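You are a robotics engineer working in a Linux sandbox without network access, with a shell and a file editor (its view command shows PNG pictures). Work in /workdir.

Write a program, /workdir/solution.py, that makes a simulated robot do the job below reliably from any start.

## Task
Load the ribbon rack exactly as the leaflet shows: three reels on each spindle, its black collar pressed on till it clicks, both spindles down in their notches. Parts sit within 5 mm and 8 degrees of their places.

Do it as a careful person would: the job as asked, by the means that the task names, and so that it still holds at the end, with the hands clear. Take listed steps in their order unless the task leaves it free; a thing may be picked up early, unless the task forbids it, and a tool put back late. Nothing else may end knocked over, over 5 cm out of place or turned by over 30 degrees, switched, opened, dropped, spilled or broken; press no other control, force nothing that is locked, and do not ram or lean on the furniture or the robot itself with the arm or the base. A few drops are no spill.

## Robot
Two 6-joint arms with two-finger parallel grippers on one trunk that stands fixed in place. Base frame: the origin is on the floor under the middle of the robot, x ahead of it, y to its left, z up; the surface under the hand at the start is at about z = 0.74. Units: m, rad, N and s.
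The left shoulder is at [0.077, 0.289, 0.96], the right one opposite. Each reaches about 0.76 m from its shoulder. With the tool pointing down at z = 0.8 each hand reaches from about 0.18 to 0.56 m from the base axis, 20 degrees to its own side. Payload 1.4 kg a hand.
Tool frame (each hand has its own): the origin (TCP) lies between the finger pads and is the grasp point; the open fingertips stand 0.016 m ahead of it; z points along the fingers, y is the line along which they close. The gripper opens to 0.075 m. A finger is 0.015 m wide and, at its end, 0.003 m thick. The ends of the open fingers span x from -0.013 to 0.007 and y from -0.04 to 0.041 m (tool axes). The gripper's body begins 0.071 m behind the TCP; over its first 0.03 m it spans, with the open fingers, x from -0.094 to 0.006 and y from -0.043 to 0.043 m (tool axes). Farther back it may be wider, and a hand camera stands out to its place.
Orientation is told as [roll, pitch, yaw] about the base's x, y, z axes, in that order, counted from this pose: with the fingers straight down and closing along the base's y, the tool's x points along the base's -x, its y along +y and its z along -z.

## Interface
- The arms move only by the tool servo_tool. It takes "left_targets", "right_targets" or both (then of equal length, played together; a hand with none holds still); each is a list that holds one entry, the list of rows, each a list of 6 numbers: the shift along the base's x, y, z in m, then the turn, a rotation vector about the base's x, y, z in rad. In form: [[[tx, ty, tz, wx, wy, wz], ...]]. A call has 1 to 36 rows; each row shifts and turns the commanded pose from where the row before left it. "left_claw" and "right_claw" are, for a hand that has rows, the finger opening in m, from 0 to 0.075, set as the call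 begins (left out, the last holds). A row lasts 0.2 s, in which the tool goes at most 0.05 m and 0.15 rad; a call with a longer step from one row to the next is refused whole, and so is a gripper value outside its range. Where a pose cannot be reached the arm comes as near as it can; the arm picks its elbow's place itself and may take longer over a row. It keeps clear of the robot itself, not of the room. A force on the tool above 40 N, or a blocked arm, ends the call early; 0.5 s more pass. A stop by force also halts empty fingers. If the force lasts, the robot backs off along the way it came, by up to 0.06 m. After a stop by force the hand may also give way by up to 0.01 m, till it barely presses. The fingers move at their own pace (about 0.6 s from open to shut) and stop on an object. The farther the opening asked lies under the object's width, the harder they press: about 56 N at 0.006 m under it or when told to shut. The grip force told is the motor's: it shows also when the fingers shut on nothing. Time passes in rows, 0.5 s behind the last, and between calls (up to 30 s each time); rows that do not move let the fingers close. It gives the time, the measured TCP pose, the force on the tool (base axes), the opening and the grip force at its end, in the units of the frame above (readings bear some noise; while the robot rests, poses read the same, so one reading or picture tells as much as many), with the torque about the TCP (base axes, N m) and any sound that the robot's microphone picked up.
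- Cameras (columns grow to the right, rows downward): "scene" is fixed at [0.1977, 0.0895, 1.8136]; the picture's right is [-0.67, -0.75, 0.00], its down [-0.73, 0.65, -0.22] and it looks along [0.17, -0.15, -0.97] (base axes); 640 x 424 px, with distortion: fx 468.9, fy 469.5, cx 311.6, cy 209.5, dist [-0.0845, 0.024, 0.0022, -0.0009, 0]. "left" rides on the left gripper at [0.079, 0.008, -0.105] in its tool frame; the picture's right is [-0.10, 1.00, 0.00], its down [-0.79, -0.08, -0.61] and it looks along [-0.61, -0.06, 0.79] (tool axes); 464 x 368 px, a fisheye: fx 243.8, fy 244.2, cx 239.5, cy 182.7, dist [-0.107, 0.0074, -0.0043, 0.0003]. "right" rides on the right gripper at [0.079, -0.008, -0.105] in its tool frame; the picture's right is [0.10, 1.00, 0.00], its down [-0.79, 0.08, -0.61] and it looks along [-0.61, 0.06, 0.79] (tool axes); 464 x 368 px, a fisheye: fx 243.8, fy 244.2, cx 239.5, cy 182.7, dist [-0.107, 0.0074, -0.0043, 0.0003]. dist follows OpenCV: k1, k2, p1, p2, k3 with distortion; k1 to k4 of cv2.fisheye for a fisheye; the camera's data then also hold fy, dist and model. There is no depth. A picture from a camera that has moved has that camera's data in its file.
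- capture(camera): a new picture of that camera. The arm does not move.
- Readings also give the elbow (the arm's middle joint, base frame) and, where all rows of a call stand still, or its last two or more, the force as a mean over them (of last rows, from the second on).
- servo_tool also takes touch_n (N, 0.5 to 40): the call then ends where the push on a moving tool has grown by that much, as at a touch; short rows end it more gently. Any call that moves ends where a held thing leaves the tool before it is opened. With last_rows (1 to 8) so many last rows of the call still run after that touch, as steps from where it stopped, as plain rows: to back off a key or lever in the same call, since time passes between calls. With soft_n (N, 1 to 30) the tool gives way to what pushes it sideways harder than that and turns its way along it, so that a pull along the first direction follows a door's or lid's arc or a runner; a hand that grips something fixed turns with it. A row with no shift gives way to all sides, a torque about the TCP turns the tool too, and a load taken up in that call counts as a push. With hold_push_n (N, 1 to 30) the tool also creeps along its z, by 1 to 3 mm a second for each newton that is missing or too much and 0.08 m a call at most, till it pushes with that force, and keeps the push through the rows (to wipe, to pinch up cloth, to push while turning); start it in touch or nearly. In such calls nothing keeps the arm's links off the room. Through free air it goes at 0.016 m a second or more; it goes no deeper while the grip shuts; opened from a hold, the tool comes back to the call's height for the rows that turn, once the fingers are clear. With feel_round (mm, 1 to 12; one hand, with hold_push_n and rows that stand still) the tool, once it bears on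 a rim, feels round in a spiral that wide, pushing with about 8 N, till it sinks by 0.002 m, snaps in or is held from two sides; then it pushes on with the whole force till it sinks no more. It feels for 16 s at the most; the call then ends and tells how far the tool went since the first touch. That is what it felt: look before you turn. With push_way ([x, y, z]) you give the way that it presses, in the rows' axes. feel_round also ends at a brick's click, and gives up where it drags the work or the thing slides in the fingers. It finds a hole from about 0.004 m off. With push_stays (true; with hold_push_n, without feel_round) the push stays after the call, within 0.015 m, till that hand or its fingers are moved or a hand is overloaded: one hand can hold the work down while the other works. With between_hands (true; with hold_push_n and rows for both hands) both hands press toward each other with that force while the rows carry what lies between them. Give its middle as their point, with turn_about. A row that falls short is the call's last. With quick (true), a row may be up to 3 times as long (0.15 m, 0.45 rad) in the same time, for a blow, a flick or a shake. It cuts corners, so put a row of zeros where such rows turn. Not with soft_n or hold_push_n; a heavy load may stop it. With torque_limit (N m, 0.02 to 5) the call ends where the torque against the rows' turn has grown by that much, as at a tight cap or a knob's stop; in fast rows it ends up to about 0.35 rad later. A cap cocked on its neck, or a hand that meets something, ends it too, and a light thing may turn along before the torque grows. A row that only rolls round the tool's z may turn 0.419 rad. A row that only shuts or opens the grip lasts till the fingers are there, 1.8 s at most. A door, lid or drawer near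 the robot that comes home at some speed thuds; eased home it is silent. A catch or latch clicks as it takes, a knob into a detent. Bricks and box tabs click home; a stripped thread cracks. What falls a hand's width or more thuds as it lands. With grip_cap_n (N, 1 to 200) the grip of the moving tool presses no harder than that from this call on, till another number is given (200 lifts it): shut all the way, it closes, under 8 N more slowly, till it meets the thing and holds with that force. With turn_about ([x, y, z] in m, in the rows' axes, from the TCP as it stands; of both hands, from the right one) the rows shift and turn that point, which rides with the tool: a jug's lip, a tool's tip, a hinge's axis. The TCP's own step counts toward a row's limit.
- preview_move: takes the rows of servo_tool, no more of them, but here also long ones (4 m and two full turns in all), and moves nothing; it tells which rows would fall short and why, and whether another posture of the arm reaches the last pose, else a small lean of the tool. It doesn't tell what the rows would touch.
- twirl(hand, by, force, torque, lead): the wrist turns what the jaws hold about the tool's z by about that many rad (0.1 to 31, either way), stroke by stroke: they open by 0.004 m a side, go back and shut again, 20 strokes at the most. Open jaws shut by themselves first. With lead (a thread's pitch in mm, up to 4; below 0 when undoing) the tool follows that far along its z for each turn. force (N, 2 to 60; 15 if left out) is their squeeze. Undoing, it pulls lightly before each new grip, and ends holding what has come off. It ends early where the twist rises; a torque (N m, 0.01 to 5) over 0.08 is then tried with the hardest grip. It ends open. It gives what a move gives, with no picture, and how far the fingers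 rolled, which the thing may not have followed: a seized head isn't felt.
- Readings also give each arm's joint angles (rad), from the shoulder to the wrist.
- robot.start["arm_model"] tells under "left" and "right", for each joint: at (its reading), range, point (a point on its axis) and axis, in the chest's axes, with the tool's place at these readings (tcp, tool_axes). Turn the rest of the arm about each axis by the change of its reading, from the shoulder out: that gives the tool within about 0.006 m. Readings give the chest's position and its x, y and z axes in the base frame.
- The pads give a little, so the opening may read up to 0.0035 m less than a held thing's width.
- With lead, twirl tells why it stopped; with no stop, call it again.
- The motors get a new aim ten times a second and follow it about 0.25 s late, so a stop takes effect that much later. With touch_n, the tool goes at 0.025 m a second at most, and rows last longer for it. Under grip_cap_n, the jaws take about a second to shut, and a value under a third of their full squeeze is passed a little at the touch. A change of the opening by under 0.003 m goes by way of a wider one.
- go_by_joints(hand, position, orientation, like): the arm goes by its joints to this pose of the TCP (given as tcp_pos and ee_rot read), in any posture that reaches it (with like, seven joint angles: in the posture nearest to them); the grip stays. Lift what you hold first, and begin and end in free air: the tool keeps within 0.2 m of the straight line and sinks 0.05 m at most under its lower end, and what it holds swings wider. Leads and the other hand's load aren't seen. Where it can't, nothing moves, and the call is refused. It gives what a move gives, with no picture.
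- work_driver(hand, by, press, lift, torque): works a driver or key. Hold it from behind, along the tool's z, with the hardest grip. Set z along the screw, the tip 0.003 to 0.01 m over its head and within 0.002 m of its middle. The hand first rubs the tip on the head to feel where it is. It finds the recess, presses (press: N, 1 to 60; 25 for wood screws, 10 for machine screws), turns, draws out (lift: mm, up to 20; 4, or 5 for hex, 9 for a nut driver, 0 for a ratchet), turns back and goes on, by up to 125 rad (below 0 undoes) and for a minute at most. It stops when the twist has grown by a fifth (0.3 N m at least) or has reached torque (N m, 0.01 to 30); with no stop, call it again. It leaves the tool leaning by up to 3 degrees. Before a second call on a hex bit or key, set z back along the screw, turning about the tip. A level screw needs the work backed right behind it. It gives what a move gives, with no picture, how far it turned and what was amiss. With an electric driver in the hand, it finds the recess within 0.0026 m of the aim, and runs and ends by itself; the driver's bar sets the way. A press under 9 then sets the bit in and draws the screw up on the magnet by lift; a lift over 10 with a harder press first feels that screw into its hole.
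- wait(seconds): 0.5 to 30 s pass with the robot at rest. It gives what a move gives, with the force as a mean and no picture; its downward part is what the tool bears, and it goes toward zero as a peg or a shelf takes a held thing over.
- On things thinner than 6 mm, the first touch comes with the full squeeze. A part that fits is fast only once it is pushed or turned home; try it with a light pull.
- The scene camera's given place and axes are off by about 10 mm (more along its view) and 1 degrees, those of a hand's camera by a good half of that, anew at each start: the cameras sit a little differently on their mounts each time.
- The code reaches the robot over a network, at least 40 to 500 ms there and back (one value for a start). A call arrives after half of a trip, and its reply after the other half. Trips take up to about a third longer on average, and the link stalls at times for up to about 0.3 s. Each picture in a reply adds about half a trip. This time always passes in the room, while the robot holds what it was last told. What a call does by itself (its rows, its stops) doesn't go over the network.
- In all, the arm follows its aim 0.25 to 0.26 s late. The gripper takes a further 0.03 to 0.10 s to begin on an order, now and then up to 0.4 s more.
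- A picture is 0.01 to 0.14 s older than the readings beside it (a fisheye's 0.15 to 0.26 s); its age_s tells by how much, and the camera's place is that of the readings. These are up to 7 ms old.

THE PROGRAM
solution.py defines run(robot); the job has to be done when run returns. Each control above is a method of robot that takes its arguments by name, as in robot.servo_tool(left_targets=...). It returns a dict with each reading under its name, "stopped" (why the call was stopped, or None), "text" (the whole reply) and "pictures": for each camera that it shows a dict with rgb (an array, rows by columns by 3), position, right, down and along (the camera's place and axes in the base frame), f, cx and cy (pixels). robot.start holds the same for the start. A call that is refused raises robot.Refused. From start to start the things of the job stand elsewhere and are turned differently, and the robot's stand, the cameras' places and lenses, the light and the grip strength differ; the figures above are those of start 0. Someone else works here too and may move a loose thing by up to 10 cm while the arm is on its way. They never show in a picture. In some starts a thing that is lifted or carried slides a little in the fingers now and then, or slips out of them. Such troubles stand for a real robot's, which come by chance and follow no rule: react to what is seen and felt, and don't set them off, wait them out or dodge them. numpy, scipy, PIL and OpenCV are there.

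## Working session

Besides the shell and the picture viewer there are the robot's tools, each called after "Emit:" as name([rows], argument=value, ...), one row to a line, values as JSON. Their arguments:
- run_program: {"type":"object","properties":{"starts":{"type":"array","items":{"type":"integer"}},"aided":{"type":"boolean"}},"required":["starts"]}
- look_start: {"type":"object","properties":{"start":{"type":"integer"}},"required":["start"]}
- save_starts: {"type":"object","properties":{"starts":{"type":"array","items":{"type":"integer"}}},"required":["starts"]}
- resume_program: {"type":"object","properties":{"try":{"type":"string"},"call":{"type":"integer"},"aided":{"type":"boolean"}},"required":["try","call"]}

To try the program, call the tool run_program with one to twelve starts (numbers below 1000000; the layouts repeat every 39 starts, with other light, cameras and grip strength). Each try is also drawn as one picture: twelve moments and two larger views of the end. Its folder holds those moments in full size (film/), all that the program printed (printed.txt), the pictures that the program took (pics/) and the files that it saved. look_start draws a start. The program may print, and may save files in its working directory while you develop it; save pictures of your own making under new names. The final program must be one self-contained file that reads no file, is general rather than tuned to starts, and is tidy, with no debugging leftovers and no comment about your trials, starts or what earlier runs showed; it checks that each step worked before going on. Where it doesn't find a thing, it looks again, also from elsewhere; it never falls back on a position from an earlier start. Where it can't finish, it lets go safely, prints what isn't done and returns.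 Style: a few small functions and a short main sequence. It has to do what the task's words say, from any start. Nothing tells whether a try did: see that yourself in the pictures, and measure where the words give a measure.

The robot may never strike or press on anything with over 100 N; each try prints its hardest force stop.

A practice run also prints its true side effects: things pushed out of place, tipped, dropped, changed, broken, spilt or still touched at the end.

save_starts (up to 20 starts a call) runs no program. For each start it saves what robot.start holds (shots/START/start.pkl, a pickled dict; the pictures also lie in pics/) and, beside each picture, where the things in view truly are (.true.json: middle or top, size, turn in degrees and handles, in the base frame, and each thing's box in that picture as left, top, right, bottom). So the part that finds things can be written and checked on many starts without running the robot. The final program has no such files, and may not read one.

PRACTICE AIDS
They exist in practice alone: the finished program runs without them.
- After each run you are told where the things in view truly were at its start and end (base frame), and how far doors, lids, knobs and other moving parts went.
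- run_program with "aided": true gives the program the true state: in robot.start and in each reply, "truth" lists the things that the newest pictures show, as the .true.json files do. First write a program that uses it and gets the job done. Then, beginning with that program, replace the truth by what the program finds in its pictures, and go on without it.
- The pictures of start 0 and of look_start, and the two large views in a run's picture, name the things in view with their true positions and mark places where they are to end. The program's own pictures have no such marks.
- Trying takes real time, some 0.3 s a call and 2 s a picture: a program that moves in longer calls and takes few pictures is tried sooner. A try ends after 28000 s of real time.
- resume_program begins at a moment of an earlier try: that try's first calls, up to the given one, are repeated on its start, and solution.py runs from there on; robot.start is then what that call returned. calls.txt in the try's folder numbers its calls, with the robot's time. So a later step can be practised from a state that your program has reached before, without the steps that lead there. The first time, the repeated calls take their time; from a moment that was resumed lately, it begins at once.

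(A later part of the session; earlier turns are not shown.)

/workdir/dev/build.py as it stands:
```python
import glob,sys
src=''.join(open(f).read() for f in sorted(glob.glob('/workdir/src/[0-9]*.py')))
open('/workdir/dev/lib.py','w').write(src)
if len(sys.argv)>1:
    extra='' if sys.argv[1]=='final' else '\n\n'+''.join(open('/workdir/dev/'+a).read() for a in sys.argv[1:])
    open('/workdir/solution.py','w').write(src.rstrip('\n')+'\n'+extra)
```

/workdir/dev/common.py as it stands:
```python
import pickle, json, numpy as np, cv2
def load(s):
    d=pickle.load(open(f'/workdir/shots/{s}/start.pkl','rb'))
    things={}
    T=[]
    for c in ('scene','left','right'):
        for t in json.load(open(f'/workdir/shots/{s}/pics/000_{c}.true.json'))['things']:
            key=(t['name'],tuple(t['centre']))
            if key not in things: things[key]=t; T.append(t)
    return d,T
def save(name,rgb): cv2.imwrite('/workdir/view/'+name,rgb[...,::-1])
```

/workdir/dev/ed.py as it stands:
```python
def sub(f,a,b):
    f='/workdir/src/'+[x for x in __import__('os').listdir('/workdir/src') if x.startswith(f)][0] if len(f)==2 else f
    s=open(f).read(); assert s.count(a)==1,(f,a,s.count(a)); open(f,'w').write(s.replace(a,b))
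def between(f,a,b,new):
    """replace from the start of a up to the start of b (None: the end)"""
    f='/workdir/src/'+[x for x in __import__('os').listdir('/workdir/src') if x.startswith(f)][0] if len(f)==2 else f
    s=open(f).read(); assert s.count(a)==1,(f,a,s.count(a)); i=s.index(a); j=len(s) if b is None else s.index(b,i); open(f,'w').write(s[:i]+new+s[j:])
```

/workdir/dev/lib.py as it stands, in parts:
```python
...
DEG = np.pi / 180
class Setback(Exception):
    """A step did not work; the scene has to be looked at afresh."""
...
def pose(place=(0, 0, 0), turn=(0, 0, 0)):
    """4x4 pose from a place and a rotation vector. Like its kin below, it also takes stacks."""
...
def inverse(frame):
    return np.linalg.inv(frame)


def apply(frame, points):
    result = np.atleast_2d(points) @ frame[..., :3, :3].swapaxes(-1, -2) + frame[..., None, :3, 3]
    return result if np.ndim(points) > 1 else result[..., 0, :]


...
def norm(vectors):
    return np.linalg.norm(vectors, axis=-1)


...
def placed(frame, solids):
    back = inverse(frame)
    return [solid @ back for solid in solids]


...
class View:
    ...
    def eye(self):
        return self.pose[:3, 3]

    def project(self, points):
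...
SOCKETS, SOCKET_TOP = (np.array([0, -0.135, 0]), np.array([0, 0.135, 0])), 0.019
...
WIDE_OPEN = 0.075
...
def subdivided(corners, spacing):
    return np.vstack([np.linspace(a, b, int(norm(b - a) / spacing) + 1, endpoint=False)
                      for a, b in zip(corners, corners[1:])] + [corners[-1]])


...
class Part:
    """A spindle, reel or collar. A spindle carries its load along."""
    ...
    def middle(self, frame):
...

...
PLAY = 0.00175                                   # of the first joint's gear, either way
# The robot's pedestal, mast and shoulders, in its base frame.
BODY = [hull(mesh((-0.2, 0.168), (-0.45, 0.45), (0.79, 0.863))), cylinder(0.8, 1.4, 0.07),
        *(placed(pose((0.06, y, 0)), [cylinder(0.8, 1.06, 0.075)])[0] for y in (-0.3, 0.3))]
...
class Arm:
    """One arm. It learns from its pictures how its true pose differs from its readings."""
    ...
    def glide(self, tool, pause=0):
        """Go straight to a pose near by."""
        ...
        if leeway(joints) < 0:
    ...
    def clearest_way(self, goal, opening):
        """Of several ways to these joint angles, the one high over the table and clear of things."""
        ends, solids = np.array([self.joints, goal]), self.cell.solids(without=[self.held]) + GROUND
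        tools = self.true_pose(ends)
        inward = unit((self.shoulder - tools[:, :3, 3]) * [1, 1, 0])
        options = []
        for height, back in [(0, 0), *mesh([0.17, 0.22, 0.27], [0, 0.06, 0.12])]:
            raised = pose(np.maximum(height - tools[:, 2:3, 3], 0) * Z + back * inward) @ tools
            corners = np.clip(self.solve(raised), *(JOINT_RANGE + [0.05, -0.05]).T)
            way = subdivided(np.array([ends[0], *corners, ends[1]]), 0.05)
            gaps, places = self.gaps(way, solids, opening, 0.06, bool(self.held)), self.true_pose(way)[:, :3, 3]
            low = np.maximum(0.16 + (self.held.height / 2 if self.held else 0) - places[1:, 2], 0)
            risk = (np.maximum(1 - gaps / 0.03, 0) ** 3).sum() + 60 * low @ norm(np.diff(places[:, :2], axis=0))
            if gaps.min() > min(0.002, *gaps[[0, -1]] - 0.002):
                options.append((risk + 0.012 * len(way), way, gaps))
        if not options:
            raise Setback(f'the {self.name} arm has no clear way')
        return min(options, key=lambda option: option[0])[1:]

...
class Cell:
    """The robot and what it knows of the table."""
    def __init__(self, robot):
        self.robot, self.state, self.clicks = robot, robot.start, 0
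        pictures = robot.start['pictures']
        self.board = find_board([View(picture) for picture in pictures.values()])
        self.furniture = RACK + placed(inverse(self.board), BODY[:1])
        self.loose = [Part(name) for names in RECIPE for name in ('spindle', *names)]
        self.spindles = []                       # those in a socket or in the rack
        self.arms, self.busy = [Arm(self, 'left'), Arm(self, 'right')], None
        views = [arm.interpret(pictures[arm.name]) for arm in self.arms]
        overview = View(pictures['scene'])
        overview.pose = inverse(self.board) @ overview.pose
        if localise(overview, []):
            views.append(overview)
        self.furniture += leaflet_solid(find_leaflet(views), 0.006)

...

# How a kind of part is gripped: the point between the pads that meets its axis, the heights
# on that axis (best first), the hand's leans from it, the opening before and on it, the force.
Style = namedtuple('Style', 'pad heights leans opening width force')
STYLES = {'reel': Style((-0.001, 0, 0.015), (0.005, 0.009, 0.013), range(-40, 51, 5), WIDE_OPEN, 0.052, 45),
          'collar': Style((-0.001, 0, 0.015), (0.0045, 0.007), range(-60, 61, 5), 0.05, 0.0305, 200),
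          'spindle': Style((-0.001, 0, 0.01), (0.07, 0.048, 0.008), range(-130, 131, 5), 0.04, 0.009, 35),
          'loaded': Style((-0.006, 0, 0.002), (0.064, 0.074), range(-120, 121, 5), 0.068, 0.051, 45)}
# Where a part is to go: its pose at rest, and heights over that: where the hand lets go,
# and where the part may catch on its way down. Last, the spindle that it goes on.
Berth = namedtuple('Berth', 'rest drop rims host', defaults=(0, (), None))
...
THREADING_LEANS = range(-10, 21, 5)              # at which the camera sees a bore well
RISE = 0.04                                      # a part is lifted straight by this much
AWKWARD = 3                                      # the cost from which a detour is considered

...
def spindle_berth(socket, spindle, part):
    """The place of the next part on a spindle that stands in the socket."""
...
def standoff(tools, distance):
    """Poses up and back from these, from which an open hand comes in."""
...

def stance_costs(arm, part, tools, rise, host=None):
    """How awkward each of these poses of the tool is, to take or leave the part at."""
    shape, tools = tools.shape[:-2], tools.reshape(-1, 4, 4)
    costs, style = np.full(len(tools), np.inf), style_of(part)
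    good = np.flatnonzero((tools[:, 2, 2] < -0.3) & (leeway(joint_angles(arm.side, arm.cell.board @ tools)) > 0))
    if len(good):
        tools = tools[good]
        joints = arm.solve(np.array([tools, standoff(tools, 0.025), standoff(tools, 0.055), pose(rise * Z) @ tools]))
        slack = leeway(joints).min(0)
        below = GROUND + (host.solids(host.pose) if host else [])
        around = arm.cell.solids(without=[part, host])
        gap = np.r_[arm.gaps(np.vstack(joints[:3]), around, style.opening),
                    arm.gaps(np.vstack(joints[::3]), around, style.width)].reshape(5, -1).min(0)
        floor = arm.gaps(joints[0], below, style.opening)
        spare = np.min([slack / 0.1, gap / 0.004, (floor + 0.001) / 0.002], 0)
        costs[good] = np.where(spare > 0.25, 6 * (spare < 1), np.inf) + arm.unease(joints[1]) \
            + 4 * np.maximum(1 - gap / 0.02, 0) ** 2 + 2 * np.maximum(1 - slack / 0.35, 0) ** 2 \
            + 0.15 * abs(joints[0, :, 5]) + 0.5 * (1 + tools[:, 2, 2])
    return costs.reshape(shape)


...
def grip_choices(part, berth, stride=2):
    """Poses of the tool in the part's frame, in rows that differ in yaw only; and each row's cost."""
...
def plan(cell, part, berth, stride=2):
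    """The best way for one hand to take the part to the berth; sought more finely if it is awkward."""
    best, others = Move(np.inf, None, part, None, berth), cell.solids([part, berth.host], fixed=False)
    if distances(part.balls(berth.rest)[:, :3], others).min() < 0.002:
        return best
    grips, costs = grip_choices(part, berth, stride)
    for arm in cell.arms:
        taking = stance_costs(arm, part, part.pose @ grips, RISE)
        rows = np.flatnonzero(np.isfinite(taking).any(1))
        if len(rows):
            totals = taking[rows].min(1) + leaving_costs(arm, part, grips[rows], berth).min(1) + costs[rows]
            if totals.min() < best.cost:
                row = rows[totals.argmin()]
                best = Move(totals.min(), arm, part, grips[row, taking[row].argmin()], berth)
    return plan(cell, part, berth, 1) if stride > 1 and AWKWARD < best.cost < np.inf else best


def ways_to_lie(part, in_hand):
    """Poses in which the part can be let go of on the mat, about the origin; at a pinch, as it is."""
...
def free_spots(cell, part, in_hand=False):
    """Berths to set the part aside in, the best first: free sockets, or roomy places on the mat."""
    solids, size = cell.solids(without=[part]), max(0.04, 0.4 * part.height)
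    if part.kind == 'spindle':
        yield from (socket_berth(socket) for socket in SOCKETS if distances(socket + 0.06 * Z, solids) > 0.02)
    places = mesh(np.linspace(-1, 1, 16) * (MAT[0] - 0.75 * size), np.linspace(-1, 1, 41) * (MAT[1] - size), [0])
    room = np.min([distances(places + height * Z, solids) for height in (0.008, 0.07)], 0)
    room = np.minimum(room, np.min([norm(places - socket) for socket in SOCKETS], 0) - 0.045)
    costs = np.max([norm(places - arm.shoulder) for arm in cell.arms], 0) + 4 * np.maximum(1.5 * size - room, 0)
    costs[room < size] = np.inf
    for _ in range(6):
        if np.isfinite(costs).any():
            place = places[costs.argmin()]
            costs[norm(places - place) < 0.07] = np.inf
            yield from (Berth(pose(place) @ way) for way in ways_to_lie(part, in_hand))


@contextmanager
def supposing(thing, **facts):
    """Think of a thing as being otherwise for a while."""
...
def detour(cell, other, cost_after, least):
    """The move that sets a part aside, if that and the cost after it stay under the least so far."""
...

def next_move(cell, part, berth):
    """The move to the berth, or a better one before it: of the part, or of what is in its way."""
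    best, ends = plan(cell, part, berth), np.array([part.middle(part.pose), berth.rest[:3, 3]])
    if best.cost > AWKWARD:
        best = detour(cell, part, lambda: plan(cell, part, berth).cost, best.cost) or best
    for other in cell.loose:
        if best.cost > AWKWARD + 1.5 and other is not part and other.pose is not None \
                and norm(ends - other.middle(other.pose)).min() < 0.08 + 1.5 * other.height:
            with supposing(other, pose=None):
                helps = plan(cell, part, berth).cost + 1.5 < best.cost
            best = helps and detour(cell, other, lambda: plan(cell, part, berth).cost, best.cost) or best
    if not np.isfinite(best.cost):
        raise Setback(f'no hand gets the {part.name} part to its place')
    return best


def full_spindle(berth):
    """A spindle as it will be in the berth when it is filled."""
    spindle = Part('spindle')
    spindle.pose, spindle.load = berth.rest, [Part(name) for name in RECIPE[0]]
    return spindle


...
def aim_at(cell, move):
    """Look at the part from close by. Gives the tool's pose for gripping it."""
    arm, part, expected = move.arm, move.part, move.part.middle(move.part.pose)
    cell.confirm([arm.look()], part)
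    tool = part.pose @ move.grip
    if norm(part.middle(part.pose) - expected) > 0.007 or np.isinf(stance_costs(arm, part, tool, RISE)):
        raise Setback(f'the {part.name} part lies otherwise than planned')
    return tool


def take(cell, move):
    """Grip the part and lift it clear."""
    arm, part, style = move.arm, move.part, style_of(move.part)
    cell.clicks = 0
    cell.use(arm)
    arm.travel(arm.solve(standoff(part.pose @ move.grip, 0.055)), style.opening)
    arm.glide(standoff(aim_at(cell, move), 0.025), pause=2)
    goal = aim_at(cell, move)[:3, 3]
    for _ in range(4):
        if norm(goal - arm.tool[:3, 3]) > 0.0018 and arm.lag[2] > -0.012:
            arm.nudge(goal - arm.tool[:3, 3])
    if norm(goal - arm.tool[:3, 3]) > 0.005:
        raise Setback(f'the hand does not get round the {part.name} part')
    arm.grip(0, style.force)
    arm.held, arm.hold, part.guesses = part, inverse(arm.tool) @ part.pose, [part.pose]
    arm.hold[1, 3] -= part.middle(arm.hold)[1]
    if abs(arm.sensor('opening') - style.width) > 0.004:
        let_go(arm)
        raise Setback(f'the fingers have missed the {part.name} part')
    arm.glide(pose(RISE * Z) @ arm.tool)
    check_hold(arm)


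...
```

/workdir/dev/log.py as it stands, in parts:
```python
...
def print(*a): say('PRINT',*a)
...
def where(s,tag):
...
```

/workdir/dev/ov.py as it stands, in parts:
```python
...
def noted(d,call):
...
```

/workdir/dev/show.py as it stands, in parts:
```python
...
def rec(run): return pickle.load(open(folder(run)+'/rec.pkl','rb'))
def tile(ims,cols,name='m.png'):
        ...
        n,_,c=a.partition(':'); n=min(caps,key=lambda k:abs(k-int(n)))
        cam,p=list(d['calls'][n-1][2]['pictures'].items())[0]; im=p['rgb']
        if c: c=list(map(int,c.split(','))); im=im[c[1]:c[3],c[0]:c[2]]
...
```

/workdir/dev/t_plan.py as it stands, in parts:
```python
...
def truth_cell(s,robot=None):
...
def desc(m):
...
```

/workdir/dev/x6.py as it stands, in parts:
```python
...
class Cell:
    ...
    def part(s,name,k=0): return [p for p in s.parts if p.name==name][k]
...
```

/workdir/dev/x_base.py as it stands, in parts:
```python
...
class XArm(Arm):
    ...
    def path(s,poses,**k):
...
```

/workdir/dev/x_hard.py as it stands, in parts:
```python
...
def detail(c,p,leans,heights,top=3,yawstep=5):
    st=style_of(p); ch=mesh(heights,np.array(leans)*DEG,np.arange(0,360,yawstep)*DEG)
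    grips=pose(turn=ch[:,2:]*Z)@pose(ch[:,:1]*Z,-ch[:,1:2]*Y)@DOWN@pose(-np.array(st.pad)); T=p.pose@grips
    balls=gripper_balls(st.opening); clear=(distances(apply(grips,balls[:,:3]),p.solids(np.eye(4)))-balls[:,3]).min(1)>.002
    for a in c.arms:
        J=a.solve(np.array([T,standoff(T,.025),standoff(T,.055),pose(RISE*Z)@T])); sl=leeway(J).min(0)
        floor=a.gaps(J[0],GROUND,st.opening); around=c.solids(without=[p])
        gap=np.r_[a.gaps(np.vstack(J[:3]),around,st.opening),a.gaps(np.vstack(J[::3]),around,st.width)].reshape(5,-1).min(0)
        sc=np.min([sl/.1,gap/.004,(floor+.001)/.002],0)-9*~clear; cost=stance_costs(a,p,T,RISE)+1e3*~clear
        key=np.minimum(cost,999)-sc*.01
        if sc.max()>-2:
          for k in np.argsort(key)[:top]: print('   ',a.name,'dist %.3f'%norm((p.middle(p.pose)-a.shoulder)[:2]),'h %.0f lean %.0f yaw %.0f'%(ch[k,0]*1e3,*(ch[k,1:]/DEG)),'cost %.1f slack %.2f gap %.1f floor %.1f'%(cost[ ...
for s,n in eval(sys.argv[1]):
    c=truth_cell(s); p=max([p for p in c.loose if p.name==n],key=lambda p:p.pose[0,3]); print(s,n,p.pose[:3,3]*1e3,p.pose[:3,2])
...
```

View /workdir/view/m.png

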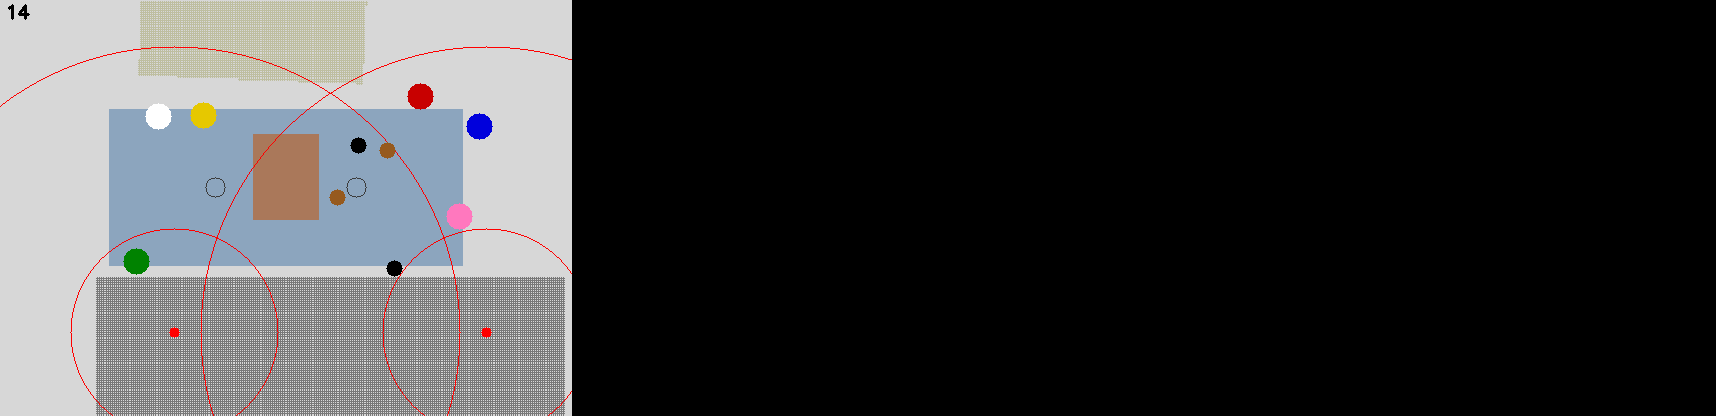

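```bash
cd /workdir && cat dev/t_why.py | head -40; cat dev/rec.py; grep -n "TAKE\|PUT" runs/024_start92/log.txt | cut -c1-160
```

```text
import sys; sys.path.insert(0,'/workdir/dev')
from t_plan import *
def why(c,part,leans=None):
    st=style_of(part)
    print(part.name,part.pose[:3,3]*1e3,'tilt',angle(part.pose[:3,2],Z)/DEG, 'base',apply(c.board,part.pose[:3,3])*1e3)
    for arm in c.arms:
      for h in st.heights:
        out=[]
        for l in leans or st.leans:
            g=YAWS@pose(h*Z,-l*DEG*Y)@DOWN@pose(-np.array(st.pad)); tools=part.pose@g
            joints=arm.solve(np.array([tools, standoff(tools, 0.025), standoff(tools, 0.055), pose(RISE * Z) @ tools]))
            slack=leeway(joints).min(0); gap=arm.gaps(joints.reshape(-1, 6), c.solids(without=[part]), st.opening).reshape(4, -1).min(0); gr=arm.gaps(joints[0],GROUND,st.opening)
            ok=(slack>.08)&(tools[:,2,2]<-.3)
            if ok.any():
                k=np.where(ok,np.minimum(gap-.003,gr-.001),-9).argmax(); out.append('%d:y%d s%.2f g%.0f gr%.1f'%(l,k*15,slack[k],gap[k]*1e3,gr[k]*1e3))
            else: out.append('%d:s%.2f'%(l,slack.max()))
        print('  ',arm.name,h,' | '.join(out))
for s,n,k in ((10,'collar',0),(14,'collar',1),(33,'collar',0),(34,'collar',1)):
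    c=truth_cell(s); r=pickle.load(open('/workdir/shots/%d/views.pkl'%s,'rb')); print(s,[(x[1]*1e3,x[2]) for x in r['parts'] if x[0]==n][k]); why(c,[p for p in c.loose if p.name==n][k])
c=truth_cell(18)
for n in('red','pink'): why(c,[p for p in c.loose if p.name==n][0],range(30,81,10))
"""dev only: records every reply (streamed to disk)."""
import pickle, json, os, traceback, time
class Rec:
    def __init__(s, robot):
        s.robot=robot; s.Refused=robot.Refused; s.calls=[]; s.start=robot.start; s.notes=[]; s.snaps={}; s.f=open('stream.pkl','wb')
    def __getattr__(s,name):
        def call(**k):
            r=getattr(s.robot,name)(**k); s.calls.append(name); pickle.dump((name,k,r),s.f); return r
        return call
    def dump(s):
        s.f.close(); f=open('stream.pkl','rb'); calls=[pickle.load(f) for _ in s.calls]
        pickle.dump(dict(start=s.start,calls=calls,notes=s.notes,snaps=s.snaps),open('rec.pkl','wb')); os.remove('stream.pkl')
def recorded(main):
    def run(robot):
        r=Rec(robot)
        try: main(r)
        except Exception: traceback.print_exc(file=__import__('sys').stdout)
        finally: r.dump()
    return run
32:  18    37s TAKE spindle by left cost 0.0 lean 10 from [-20.1 -99.1   0.5] to [   0.  -135.     1.5]
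44:  26    66s PUT spindle [   0.  -135.     1.5]
60:  36    78s TAKE red by right cost 0.5 lean 20 from [ 173.  -258.9   -4.4] to [   0.  -135.    30.9]
72:  44    97s PUT red [   0.  -135.    30.9]
94:  57   115s TAKE white by left cost 0.1 lean 10 from [134.9 246.1   0.7] to [   0.  -135.    52.9]
108:  67   134s PUT white [   0.  -135.    52.9]
```

```bash
cd /workdir && cat > dev/snap.py <<'EOF'
"""snap_cell(run,call): the Cell as it was at the last TAKE at or before this call"""
import sys; sys.path.insert(0,'/workdir/dev')
import lib
from lib import *
from show import rec
from t_plan import desc
np.set_printoptions(precision=2,suppress=True,linewidth=200)
def snap_cell(run,call):
    d=rec(run); k=max(c for c in d['snaps'] if c<=call); s=d['snaps'][k]
    c=Cell.__new__(Cell); c.robot=None; c.state=s['state']; c.board=s['board']; c.furniture=s['furniture']; c.clicks=s['clicks']; c.busy=None
    def mk(n,f,l):
        p=Part(n); p.pose=f; p.load=[Part(x) for x in l]; return p
    c.loose=[mk(*p) for p in s['loose']]; c.spindles=[mk(*p) for p in s['spindles']]; c.arms=[]
    for a in s['arms']:
        arm=Arm.__new__(Arm); vars(arm).update(a); arm.cell=c; arm.held=None; arm.portraits=[]; c.arms.append(arm)
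    return c
EOF
cat > /tmp/a.py <<'EOF'
import sys; sys.path.insert(0,'/workdir/dev')
from snap import *
c=snap_cell('24/92',87); g=[p for p in c.loose if p.name=='green'][0]; sp=c.spindles[0]
b=spindle_berth(SOCKETS[0],sp,g)
grips,costs=grip_choices(g,Berth(np.eye(4)),1); a=c.arms[0]
t=stance_costs(a,g,g.pose@grips,RISE)
lean=np.arctan2(-grips[:,0,2,0],-grips[:,0,2,2])/DEG
print([(round(l),round(x,1),int(y)) for l,x,y in zip(lean,t.min(1),np.isfinite(t).sum(1)) if x<99])
for s in free_spots(c,g):
    m=plan(c,g,s); m1=plan(c,g,s,1)
    with supposing(g,pose=s.rest): m2=plan(c,g,b)
    print(s.rest[:3,3]*1e3,desc(m),desc(m1),desc(m2))
EOF
python3 /tmp/a.py
```

```text
[]
[-113.7   -73.42    0.  ] inf inf gre:r3.9/-10
[ -98.54 -146.85    0.  ] inf inf gre:r2.5/-10
[-113.7    0.     0. ] inf inf gre:r4.4/-10
[ -68.22 -220.28    0.  ] inf inf gre:r0.1/10
[-98.54 117.48   0.  ] inf inf gre:l4.3/-10
[   7.58 -249.65    0.  ] inf inf gre:r0.5/10
```

```bash
cd /workdir && python3 - <<'EOF'
s=open('dev/x_hard.py').read()
s=s.replace("for s,n in eval(sys.argv[1]):","for s,n in eval(sys.argv[1]) if __name__=='__main__' else []:")
open('dev/x_hard.py','w').write(s)
EOF
cat > /tmp/a.py <<'EOF'
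import sys; sys.path.insert(0,'/workdir/dev')
from snap import *
from x_hard import detail
c=snap_cell('24/92',87); g=[p for p in c.loose if p.name=='green'][0]; sp=c.spindles[0]
print(g.pose, c.board, c.arms[0].errors*1e3, len(c.arms[0].lessons))
detail(c,g,range(-40,41,5),(.005,.013),5)
from t_plan import truth_cell
t=truth_cell(14); print(t.board)
EOF
python3 /tmp/a.py
```

```text
[[ 0.97 -0.23  0.   -0.14]
 [ 0.23  0.97  0.01  0.29]
 [-0.   -0.01  1.    0.  ]
 [ 0.    0.    0.    1.  ]] [[ 1.   -0.04  0.    0.33]
 [ 0.04  1.    0.    0.07]
 [ 0.    0.    1.    0.75]
 [ 0.    0.    0.    1.  ]] [-35.97 -37.71   9.18  53.08  -1.22 -17.76  27.63  35.76  38.68   2.02   0.7  -17.81   1.22   1.84  -1.9   -1.32  -3.37  -7.69   3.2 ] 9
    left dist 0.125 h 13 lean -40 yaw 345 cost inf slack 0.44 gap -0.9 floor 6.4 [-0.24  0.78  2.11  0.88  1.74 -0.2 ]
    left dist 0.125 h 5 lean -40 yaw 345 cost inf slack 0.46 gap -0.9 floor -0.4 [-0.24  0.81  2.11  0.86  1.74 -0.2 ]
    left dist 0.125 h 13 lean -35 yaw 345 cost inf slack 0.51 gap -1.2 floor 6.6 [-0.25  0.69  2.19  0.81  1.73 -0.22]
    left dist 0.125 h 5 lean -35 yaw 345 cost inf slack 0.53 gap -1.4 floor -1.4 [-0.25  0.72  2.18  0.78  1.73 -0.22]
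    left dist 0.125 h 13 lean -30 yaw 345 cost inf slack 0.57 gap -1.5 floor 6.8 [-0.26  0.61  2.26  0.73  1.71 -0.24]
[[1.   0.   0.   0.34]
 [0.   1.   0.   0.09]
 [0.   0.   1.   0.75]
 [0.   0.   0.   1.  ]]
```

```bash
cd /workdir && cat > /tmp/a.py <<'EOF'
import sys; sys.path.insert(0,'/workdir/dev')
from snap import *
from ov import noted,mk
from show import tile
d=rec('24/92'); c=snap_cell('24/92',87); ims=[]
P=np.vstack([subdivided(np.array([(.168,-.45,z),(.168,.45,z),(0,.45,z)]),.01) for z in (.79,.863)]); P=apply(inverse(c.board),P)
for n in d['notes']:
    if n['call'] in (2,8):
        v=noted(d,n['call']); im=cv2.resize(v.raw,None,fx=1.6,fy=1.6)
        for p in v.project(P): cv2.circle(im,tuple((p*1.6).astype(int).tolist()),2,(255,0,0),-1)
        ims.append(im)
ims.append(cv2.resize(d['start']['pictures']['scene']['rgb'],ims[0].shape[1::-1]))
tile(ims,2)
EOF
python3 /tmp/a.py; grep look runs/024_start92/log.txt | head -10 | cut -c1-40
```

```text
   0     0s   look l  139/704 549/710 [-
   0     0s   look r  277/541 361/533 [ 
   3     7s   look l  733/975 [ 0.1 -6.1
   5    11s   look l  385/574 [-5.5 -0.4
   7    15s   look l  639/973 [ 1.5  3.1
   9    18s   look l  672/1004 [-0.8 -0.
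  12    27s   look r  332/543 [-8.1 -0.1
  14    30s   look r  727/970 [-1.4 -0.9
  16    34s   look r  639/979 [ 0.3 -0.4
  18    37s   look r  632/901 [-0.6  0. Traceback (most recent call last):
  File "/tmp/a.py", line 12, in <module>
    ims.append(cv2.resize(d['start']['pictures']['scene']['rgb'],ims[0].shape[1::-1]))
                                                                 ~~~^^^
IndexError: list index out of range
```

View /workdir/view/m.png

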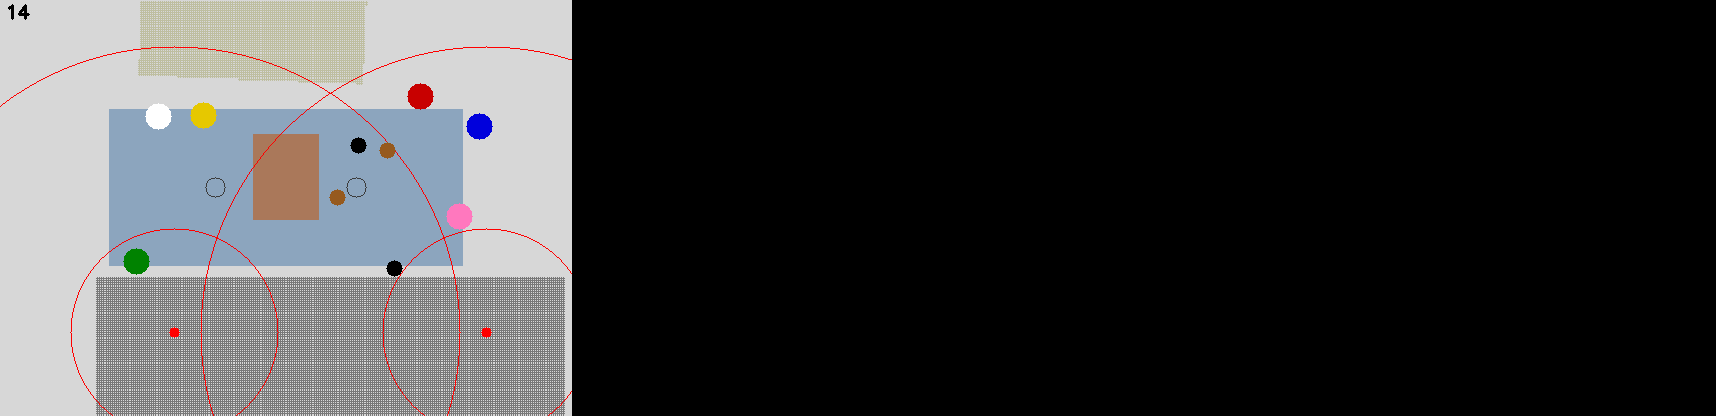

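```bash
cd /workdir && sed -i 's/in (2,8)/in (3,9,18)/' /tmp/a.py && python3 /tmp/a.py
```

```text
(no output)
```

View /workdir/view/m.png

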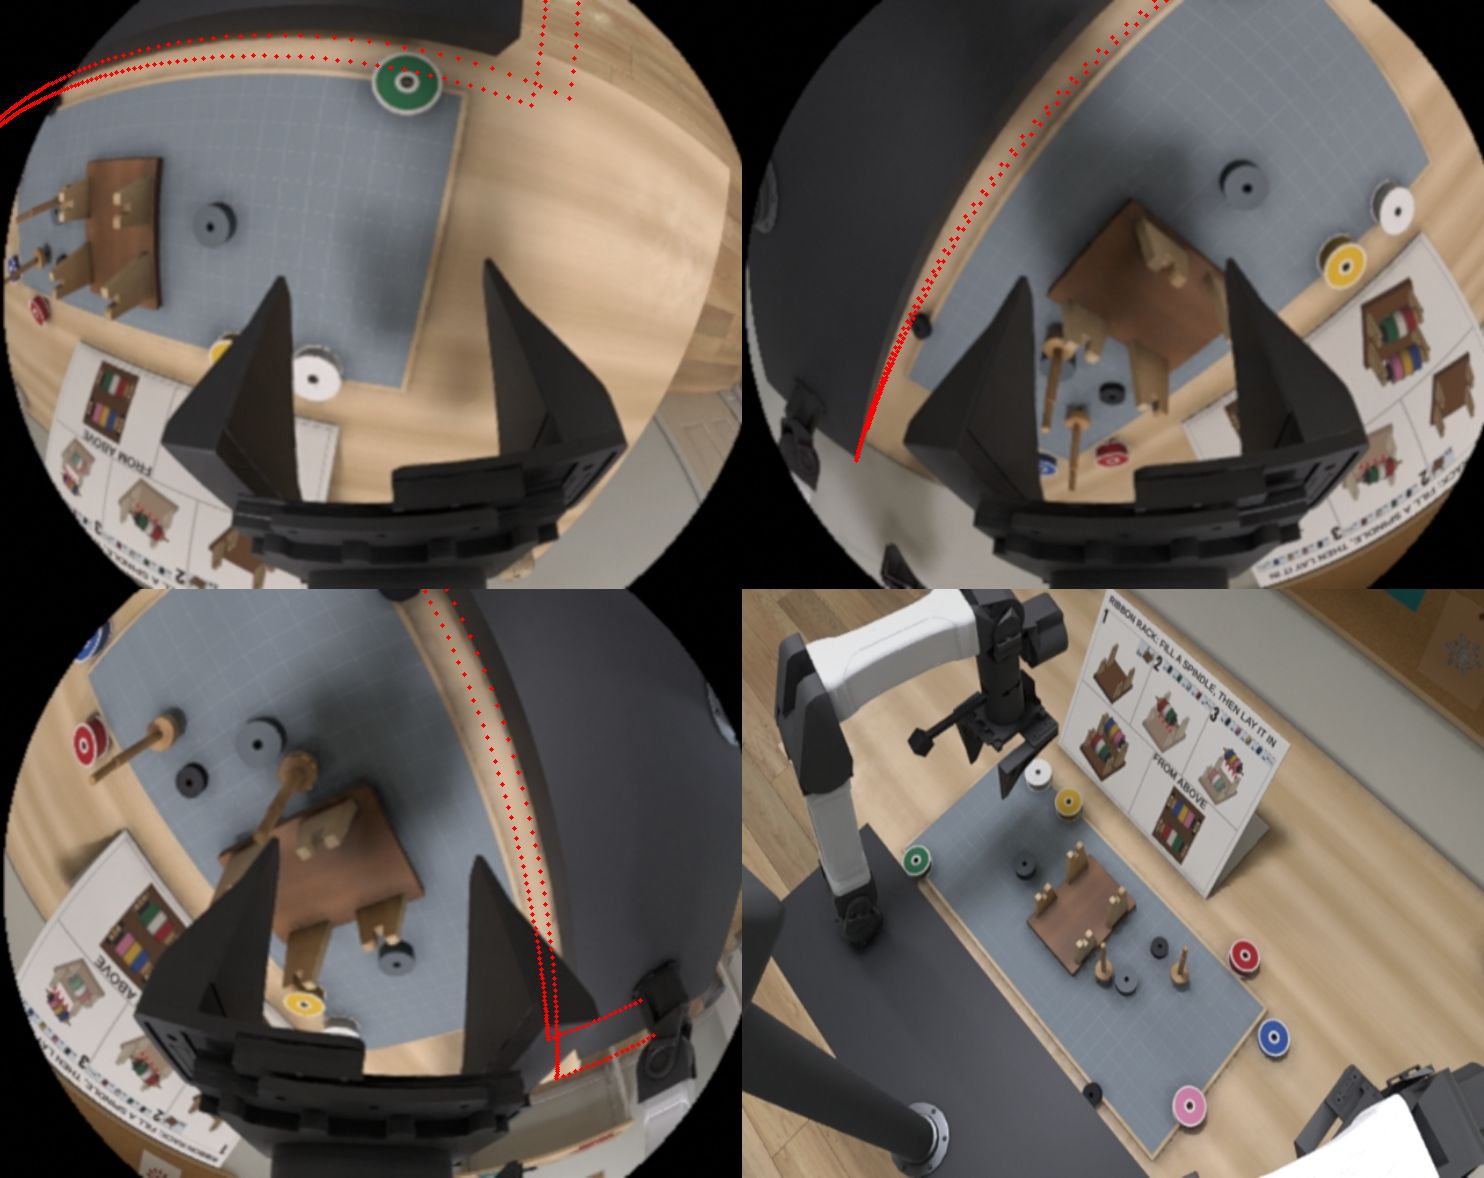

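```bash
cd /workdir && python3 - <<'EOF'
import sys; sys.path.insert(0,'dev')
from ed import *
sub('08','placed(inverse(self.board), BODY[:1])','placed(inverse(self.board) @ pose(-0.018 * X), BODY[:1])')
sub('07',"# The robot's pedestal, mast and shoulders, in its base frame.","# What the robot keeps clear of, in its base frame: its pedestal, mast and shoulders.")
sub('07','[0, 0.06, 0.12])]:','[-0.06, 0, 0.06, 0.12])]:')
between('09','# How a kind of part is gripped','# Where a part is to go','''# How a kind of part is gripped: the point between the pads that meets its axis, the heights
# on that axis (best first), the hand's leans from it, the opening before and on it, the force,
# and how far it has to be lifted straight up.
Style = namedtuple('Style', 'pad heights leans opening width force rise')
STYLES = {'reel': Style((-0.001, 0, 0.015), (0.005, 0.009, 0.013), range(-40, 51, 5), WIDE_OPEN, 0.052, 45, 0),
          'collar': Style((-0.001, 0, 0.015), (0.0045, 0.007), range(-60, 61, 5), 0.05, 0.0305, 200, 0),
          'spindle': Style((-0.001, 0, 0.01), (0.07, 0.048, 0.008), range(-130, 131, 5), 0.04, 0.009, 35, 0.04),
          'loaded': Style((-0.006, 0, 0.002), (0.064, 0.074), range(-120, 121, 5), 0.068, 0.051, 45, 0.04)}
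''')
sub('09','''RISE = 0.04                                      # a part is lifted straight by this much
''','')
sub('09','def stance_costs(arm, part, tools, rise, host=None):','def stance_costs(arm, part, tools, rise=0, host=None):')
sub('09','standoff(tools, 0.055), pose(rise * Z) @ tools]))','standoff(tools, 0.055),\n                                     pose((rise or style.rise) * Z) @ tools]))')
sub('09','part.pose @ grips, RISE)','part.pose @ grips)')
sub('10','stance_costs(arm, part, tool, RISE)','stance_costs(arm, part, tool)')
sub('10','arm.glide(pose(RISE * Z) @ arm.tool)','arm.glide(pose(style.rise * Z) @ arm.tool if style.rise else standoff(arm.tool, 0.045))')
sub('09','if stride > 1 and AWKWARD < best.cost < np.inf else best','if stride > 1 and AWKWARD < best.cost else best')
between('09','    costs = np.max([norm(places - arm.shoulder)','@contextmanager','''    shared = np.max([norm(places - arm.shoulder) for arm in cell.arms], 0)
    penalty = np.where(room < size, np.inf, 4 * np.maximum(1.5 * size - room, 0))
    for costs in [shared] * 6 + [norm(places - 0.7 * part.pose[:3, 3])] * 3:
        if np.isfinite(penalty).any():
            place = places[(costs + penalty).argmin()]
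            penalty[norm(places - place) < 0.07] = np.inf
            yield from (Berth(pose(place) @ way) for way in ways_to_lie(part, in_hand))


''')
sub('09','''the best first: free sockets, or roomy places on the mat."""''','''the best first: free sockets, or roomy places on the mat.

    Of these, those that both hands reach come first, then some near the part.
    """''')
between('09','def next_move(','def full_spindle','''def next_move(cell, part, berth):
    """The move to the berth, or a better one before it: of the part, or of what is in its way."""
    def cost():
        return min(plan(cell, part, berth).cost, HOPELESS + 20 * norm(part.pose[:3, 3] - berth.rest[:3, 3]))

    best, ends = plan(cell, part, berth), np.array([part.middle(part.pose), berth.rest[:3, 3]])
    if best.cost > AWKWARD:
        best = detour(cell, part, cost, min(best.cost, HOPELESS + 20 * norm(ends[1] - ends[0]))) or best
    for other in cell.loose:
        if best.cost > AWKWARD + 1.5 and other is not part and other.pose is not None \\
                and norm(ends - other.middle(other.pose)).min() < 0.08 + 1.5 * other.height:
            with supposing(other, pose=None):
                helps = plan(cell, part, berth).cost + 1.5 < best.cost
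            best = helps and detour(cell, other, lambda: plan(cell, part, berth).cost, best.cost) or best
    if not np.isfinite(best.cost):
        part.pose, part.guesses = None, [part.pose]
        raise Setback(f'no hand gets the {part.name} part to its place')
    return best


''')
sub('09','AWKWARD = 3                                      # the cost from which a detour is considered','AWKWARD, HOPELESS = 3, 30                        # costs: worth a detour, and beyond any move')
EOF
sed -i 's/,RISE)/)/g; s/pose(RISE\*Z)@T/pose(st.rise*Z)@T/' dev/x_hard.py
python3 dev/build.py; cat > /tmp/a.py <<'EOF'
import sys,time; sys.path.insert(0,'/workdir/dev')
from snap import *
c=snap_cell('24/92',87); g=[p for p in c.loose if p.name=='green'][0]; sp=c.spindles[0]
b=spindle_berth(SOCKETS[0],sp,g)
for i in range(3):
    t=time.time(); m=next_move(c,g,b); print(desc(m),m.berth.rest[:3,3]*1e3,time.time()-t)
    if m.berth is b: break
    m.part.pose=m.berth.rest
EOF
python3 /tmp/a.py
```

```text
gre:l5.3/-40 [ -7.58 249.65   0.  ] 31.159611701965332
gre:l0.1/10 [   0.  -135.    52.9] 0.2583310604095459
```

```bash
cd /workdir && python3 dev/build.py log.py && cp -r src bak/src_8
```

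```text
(no output)
```

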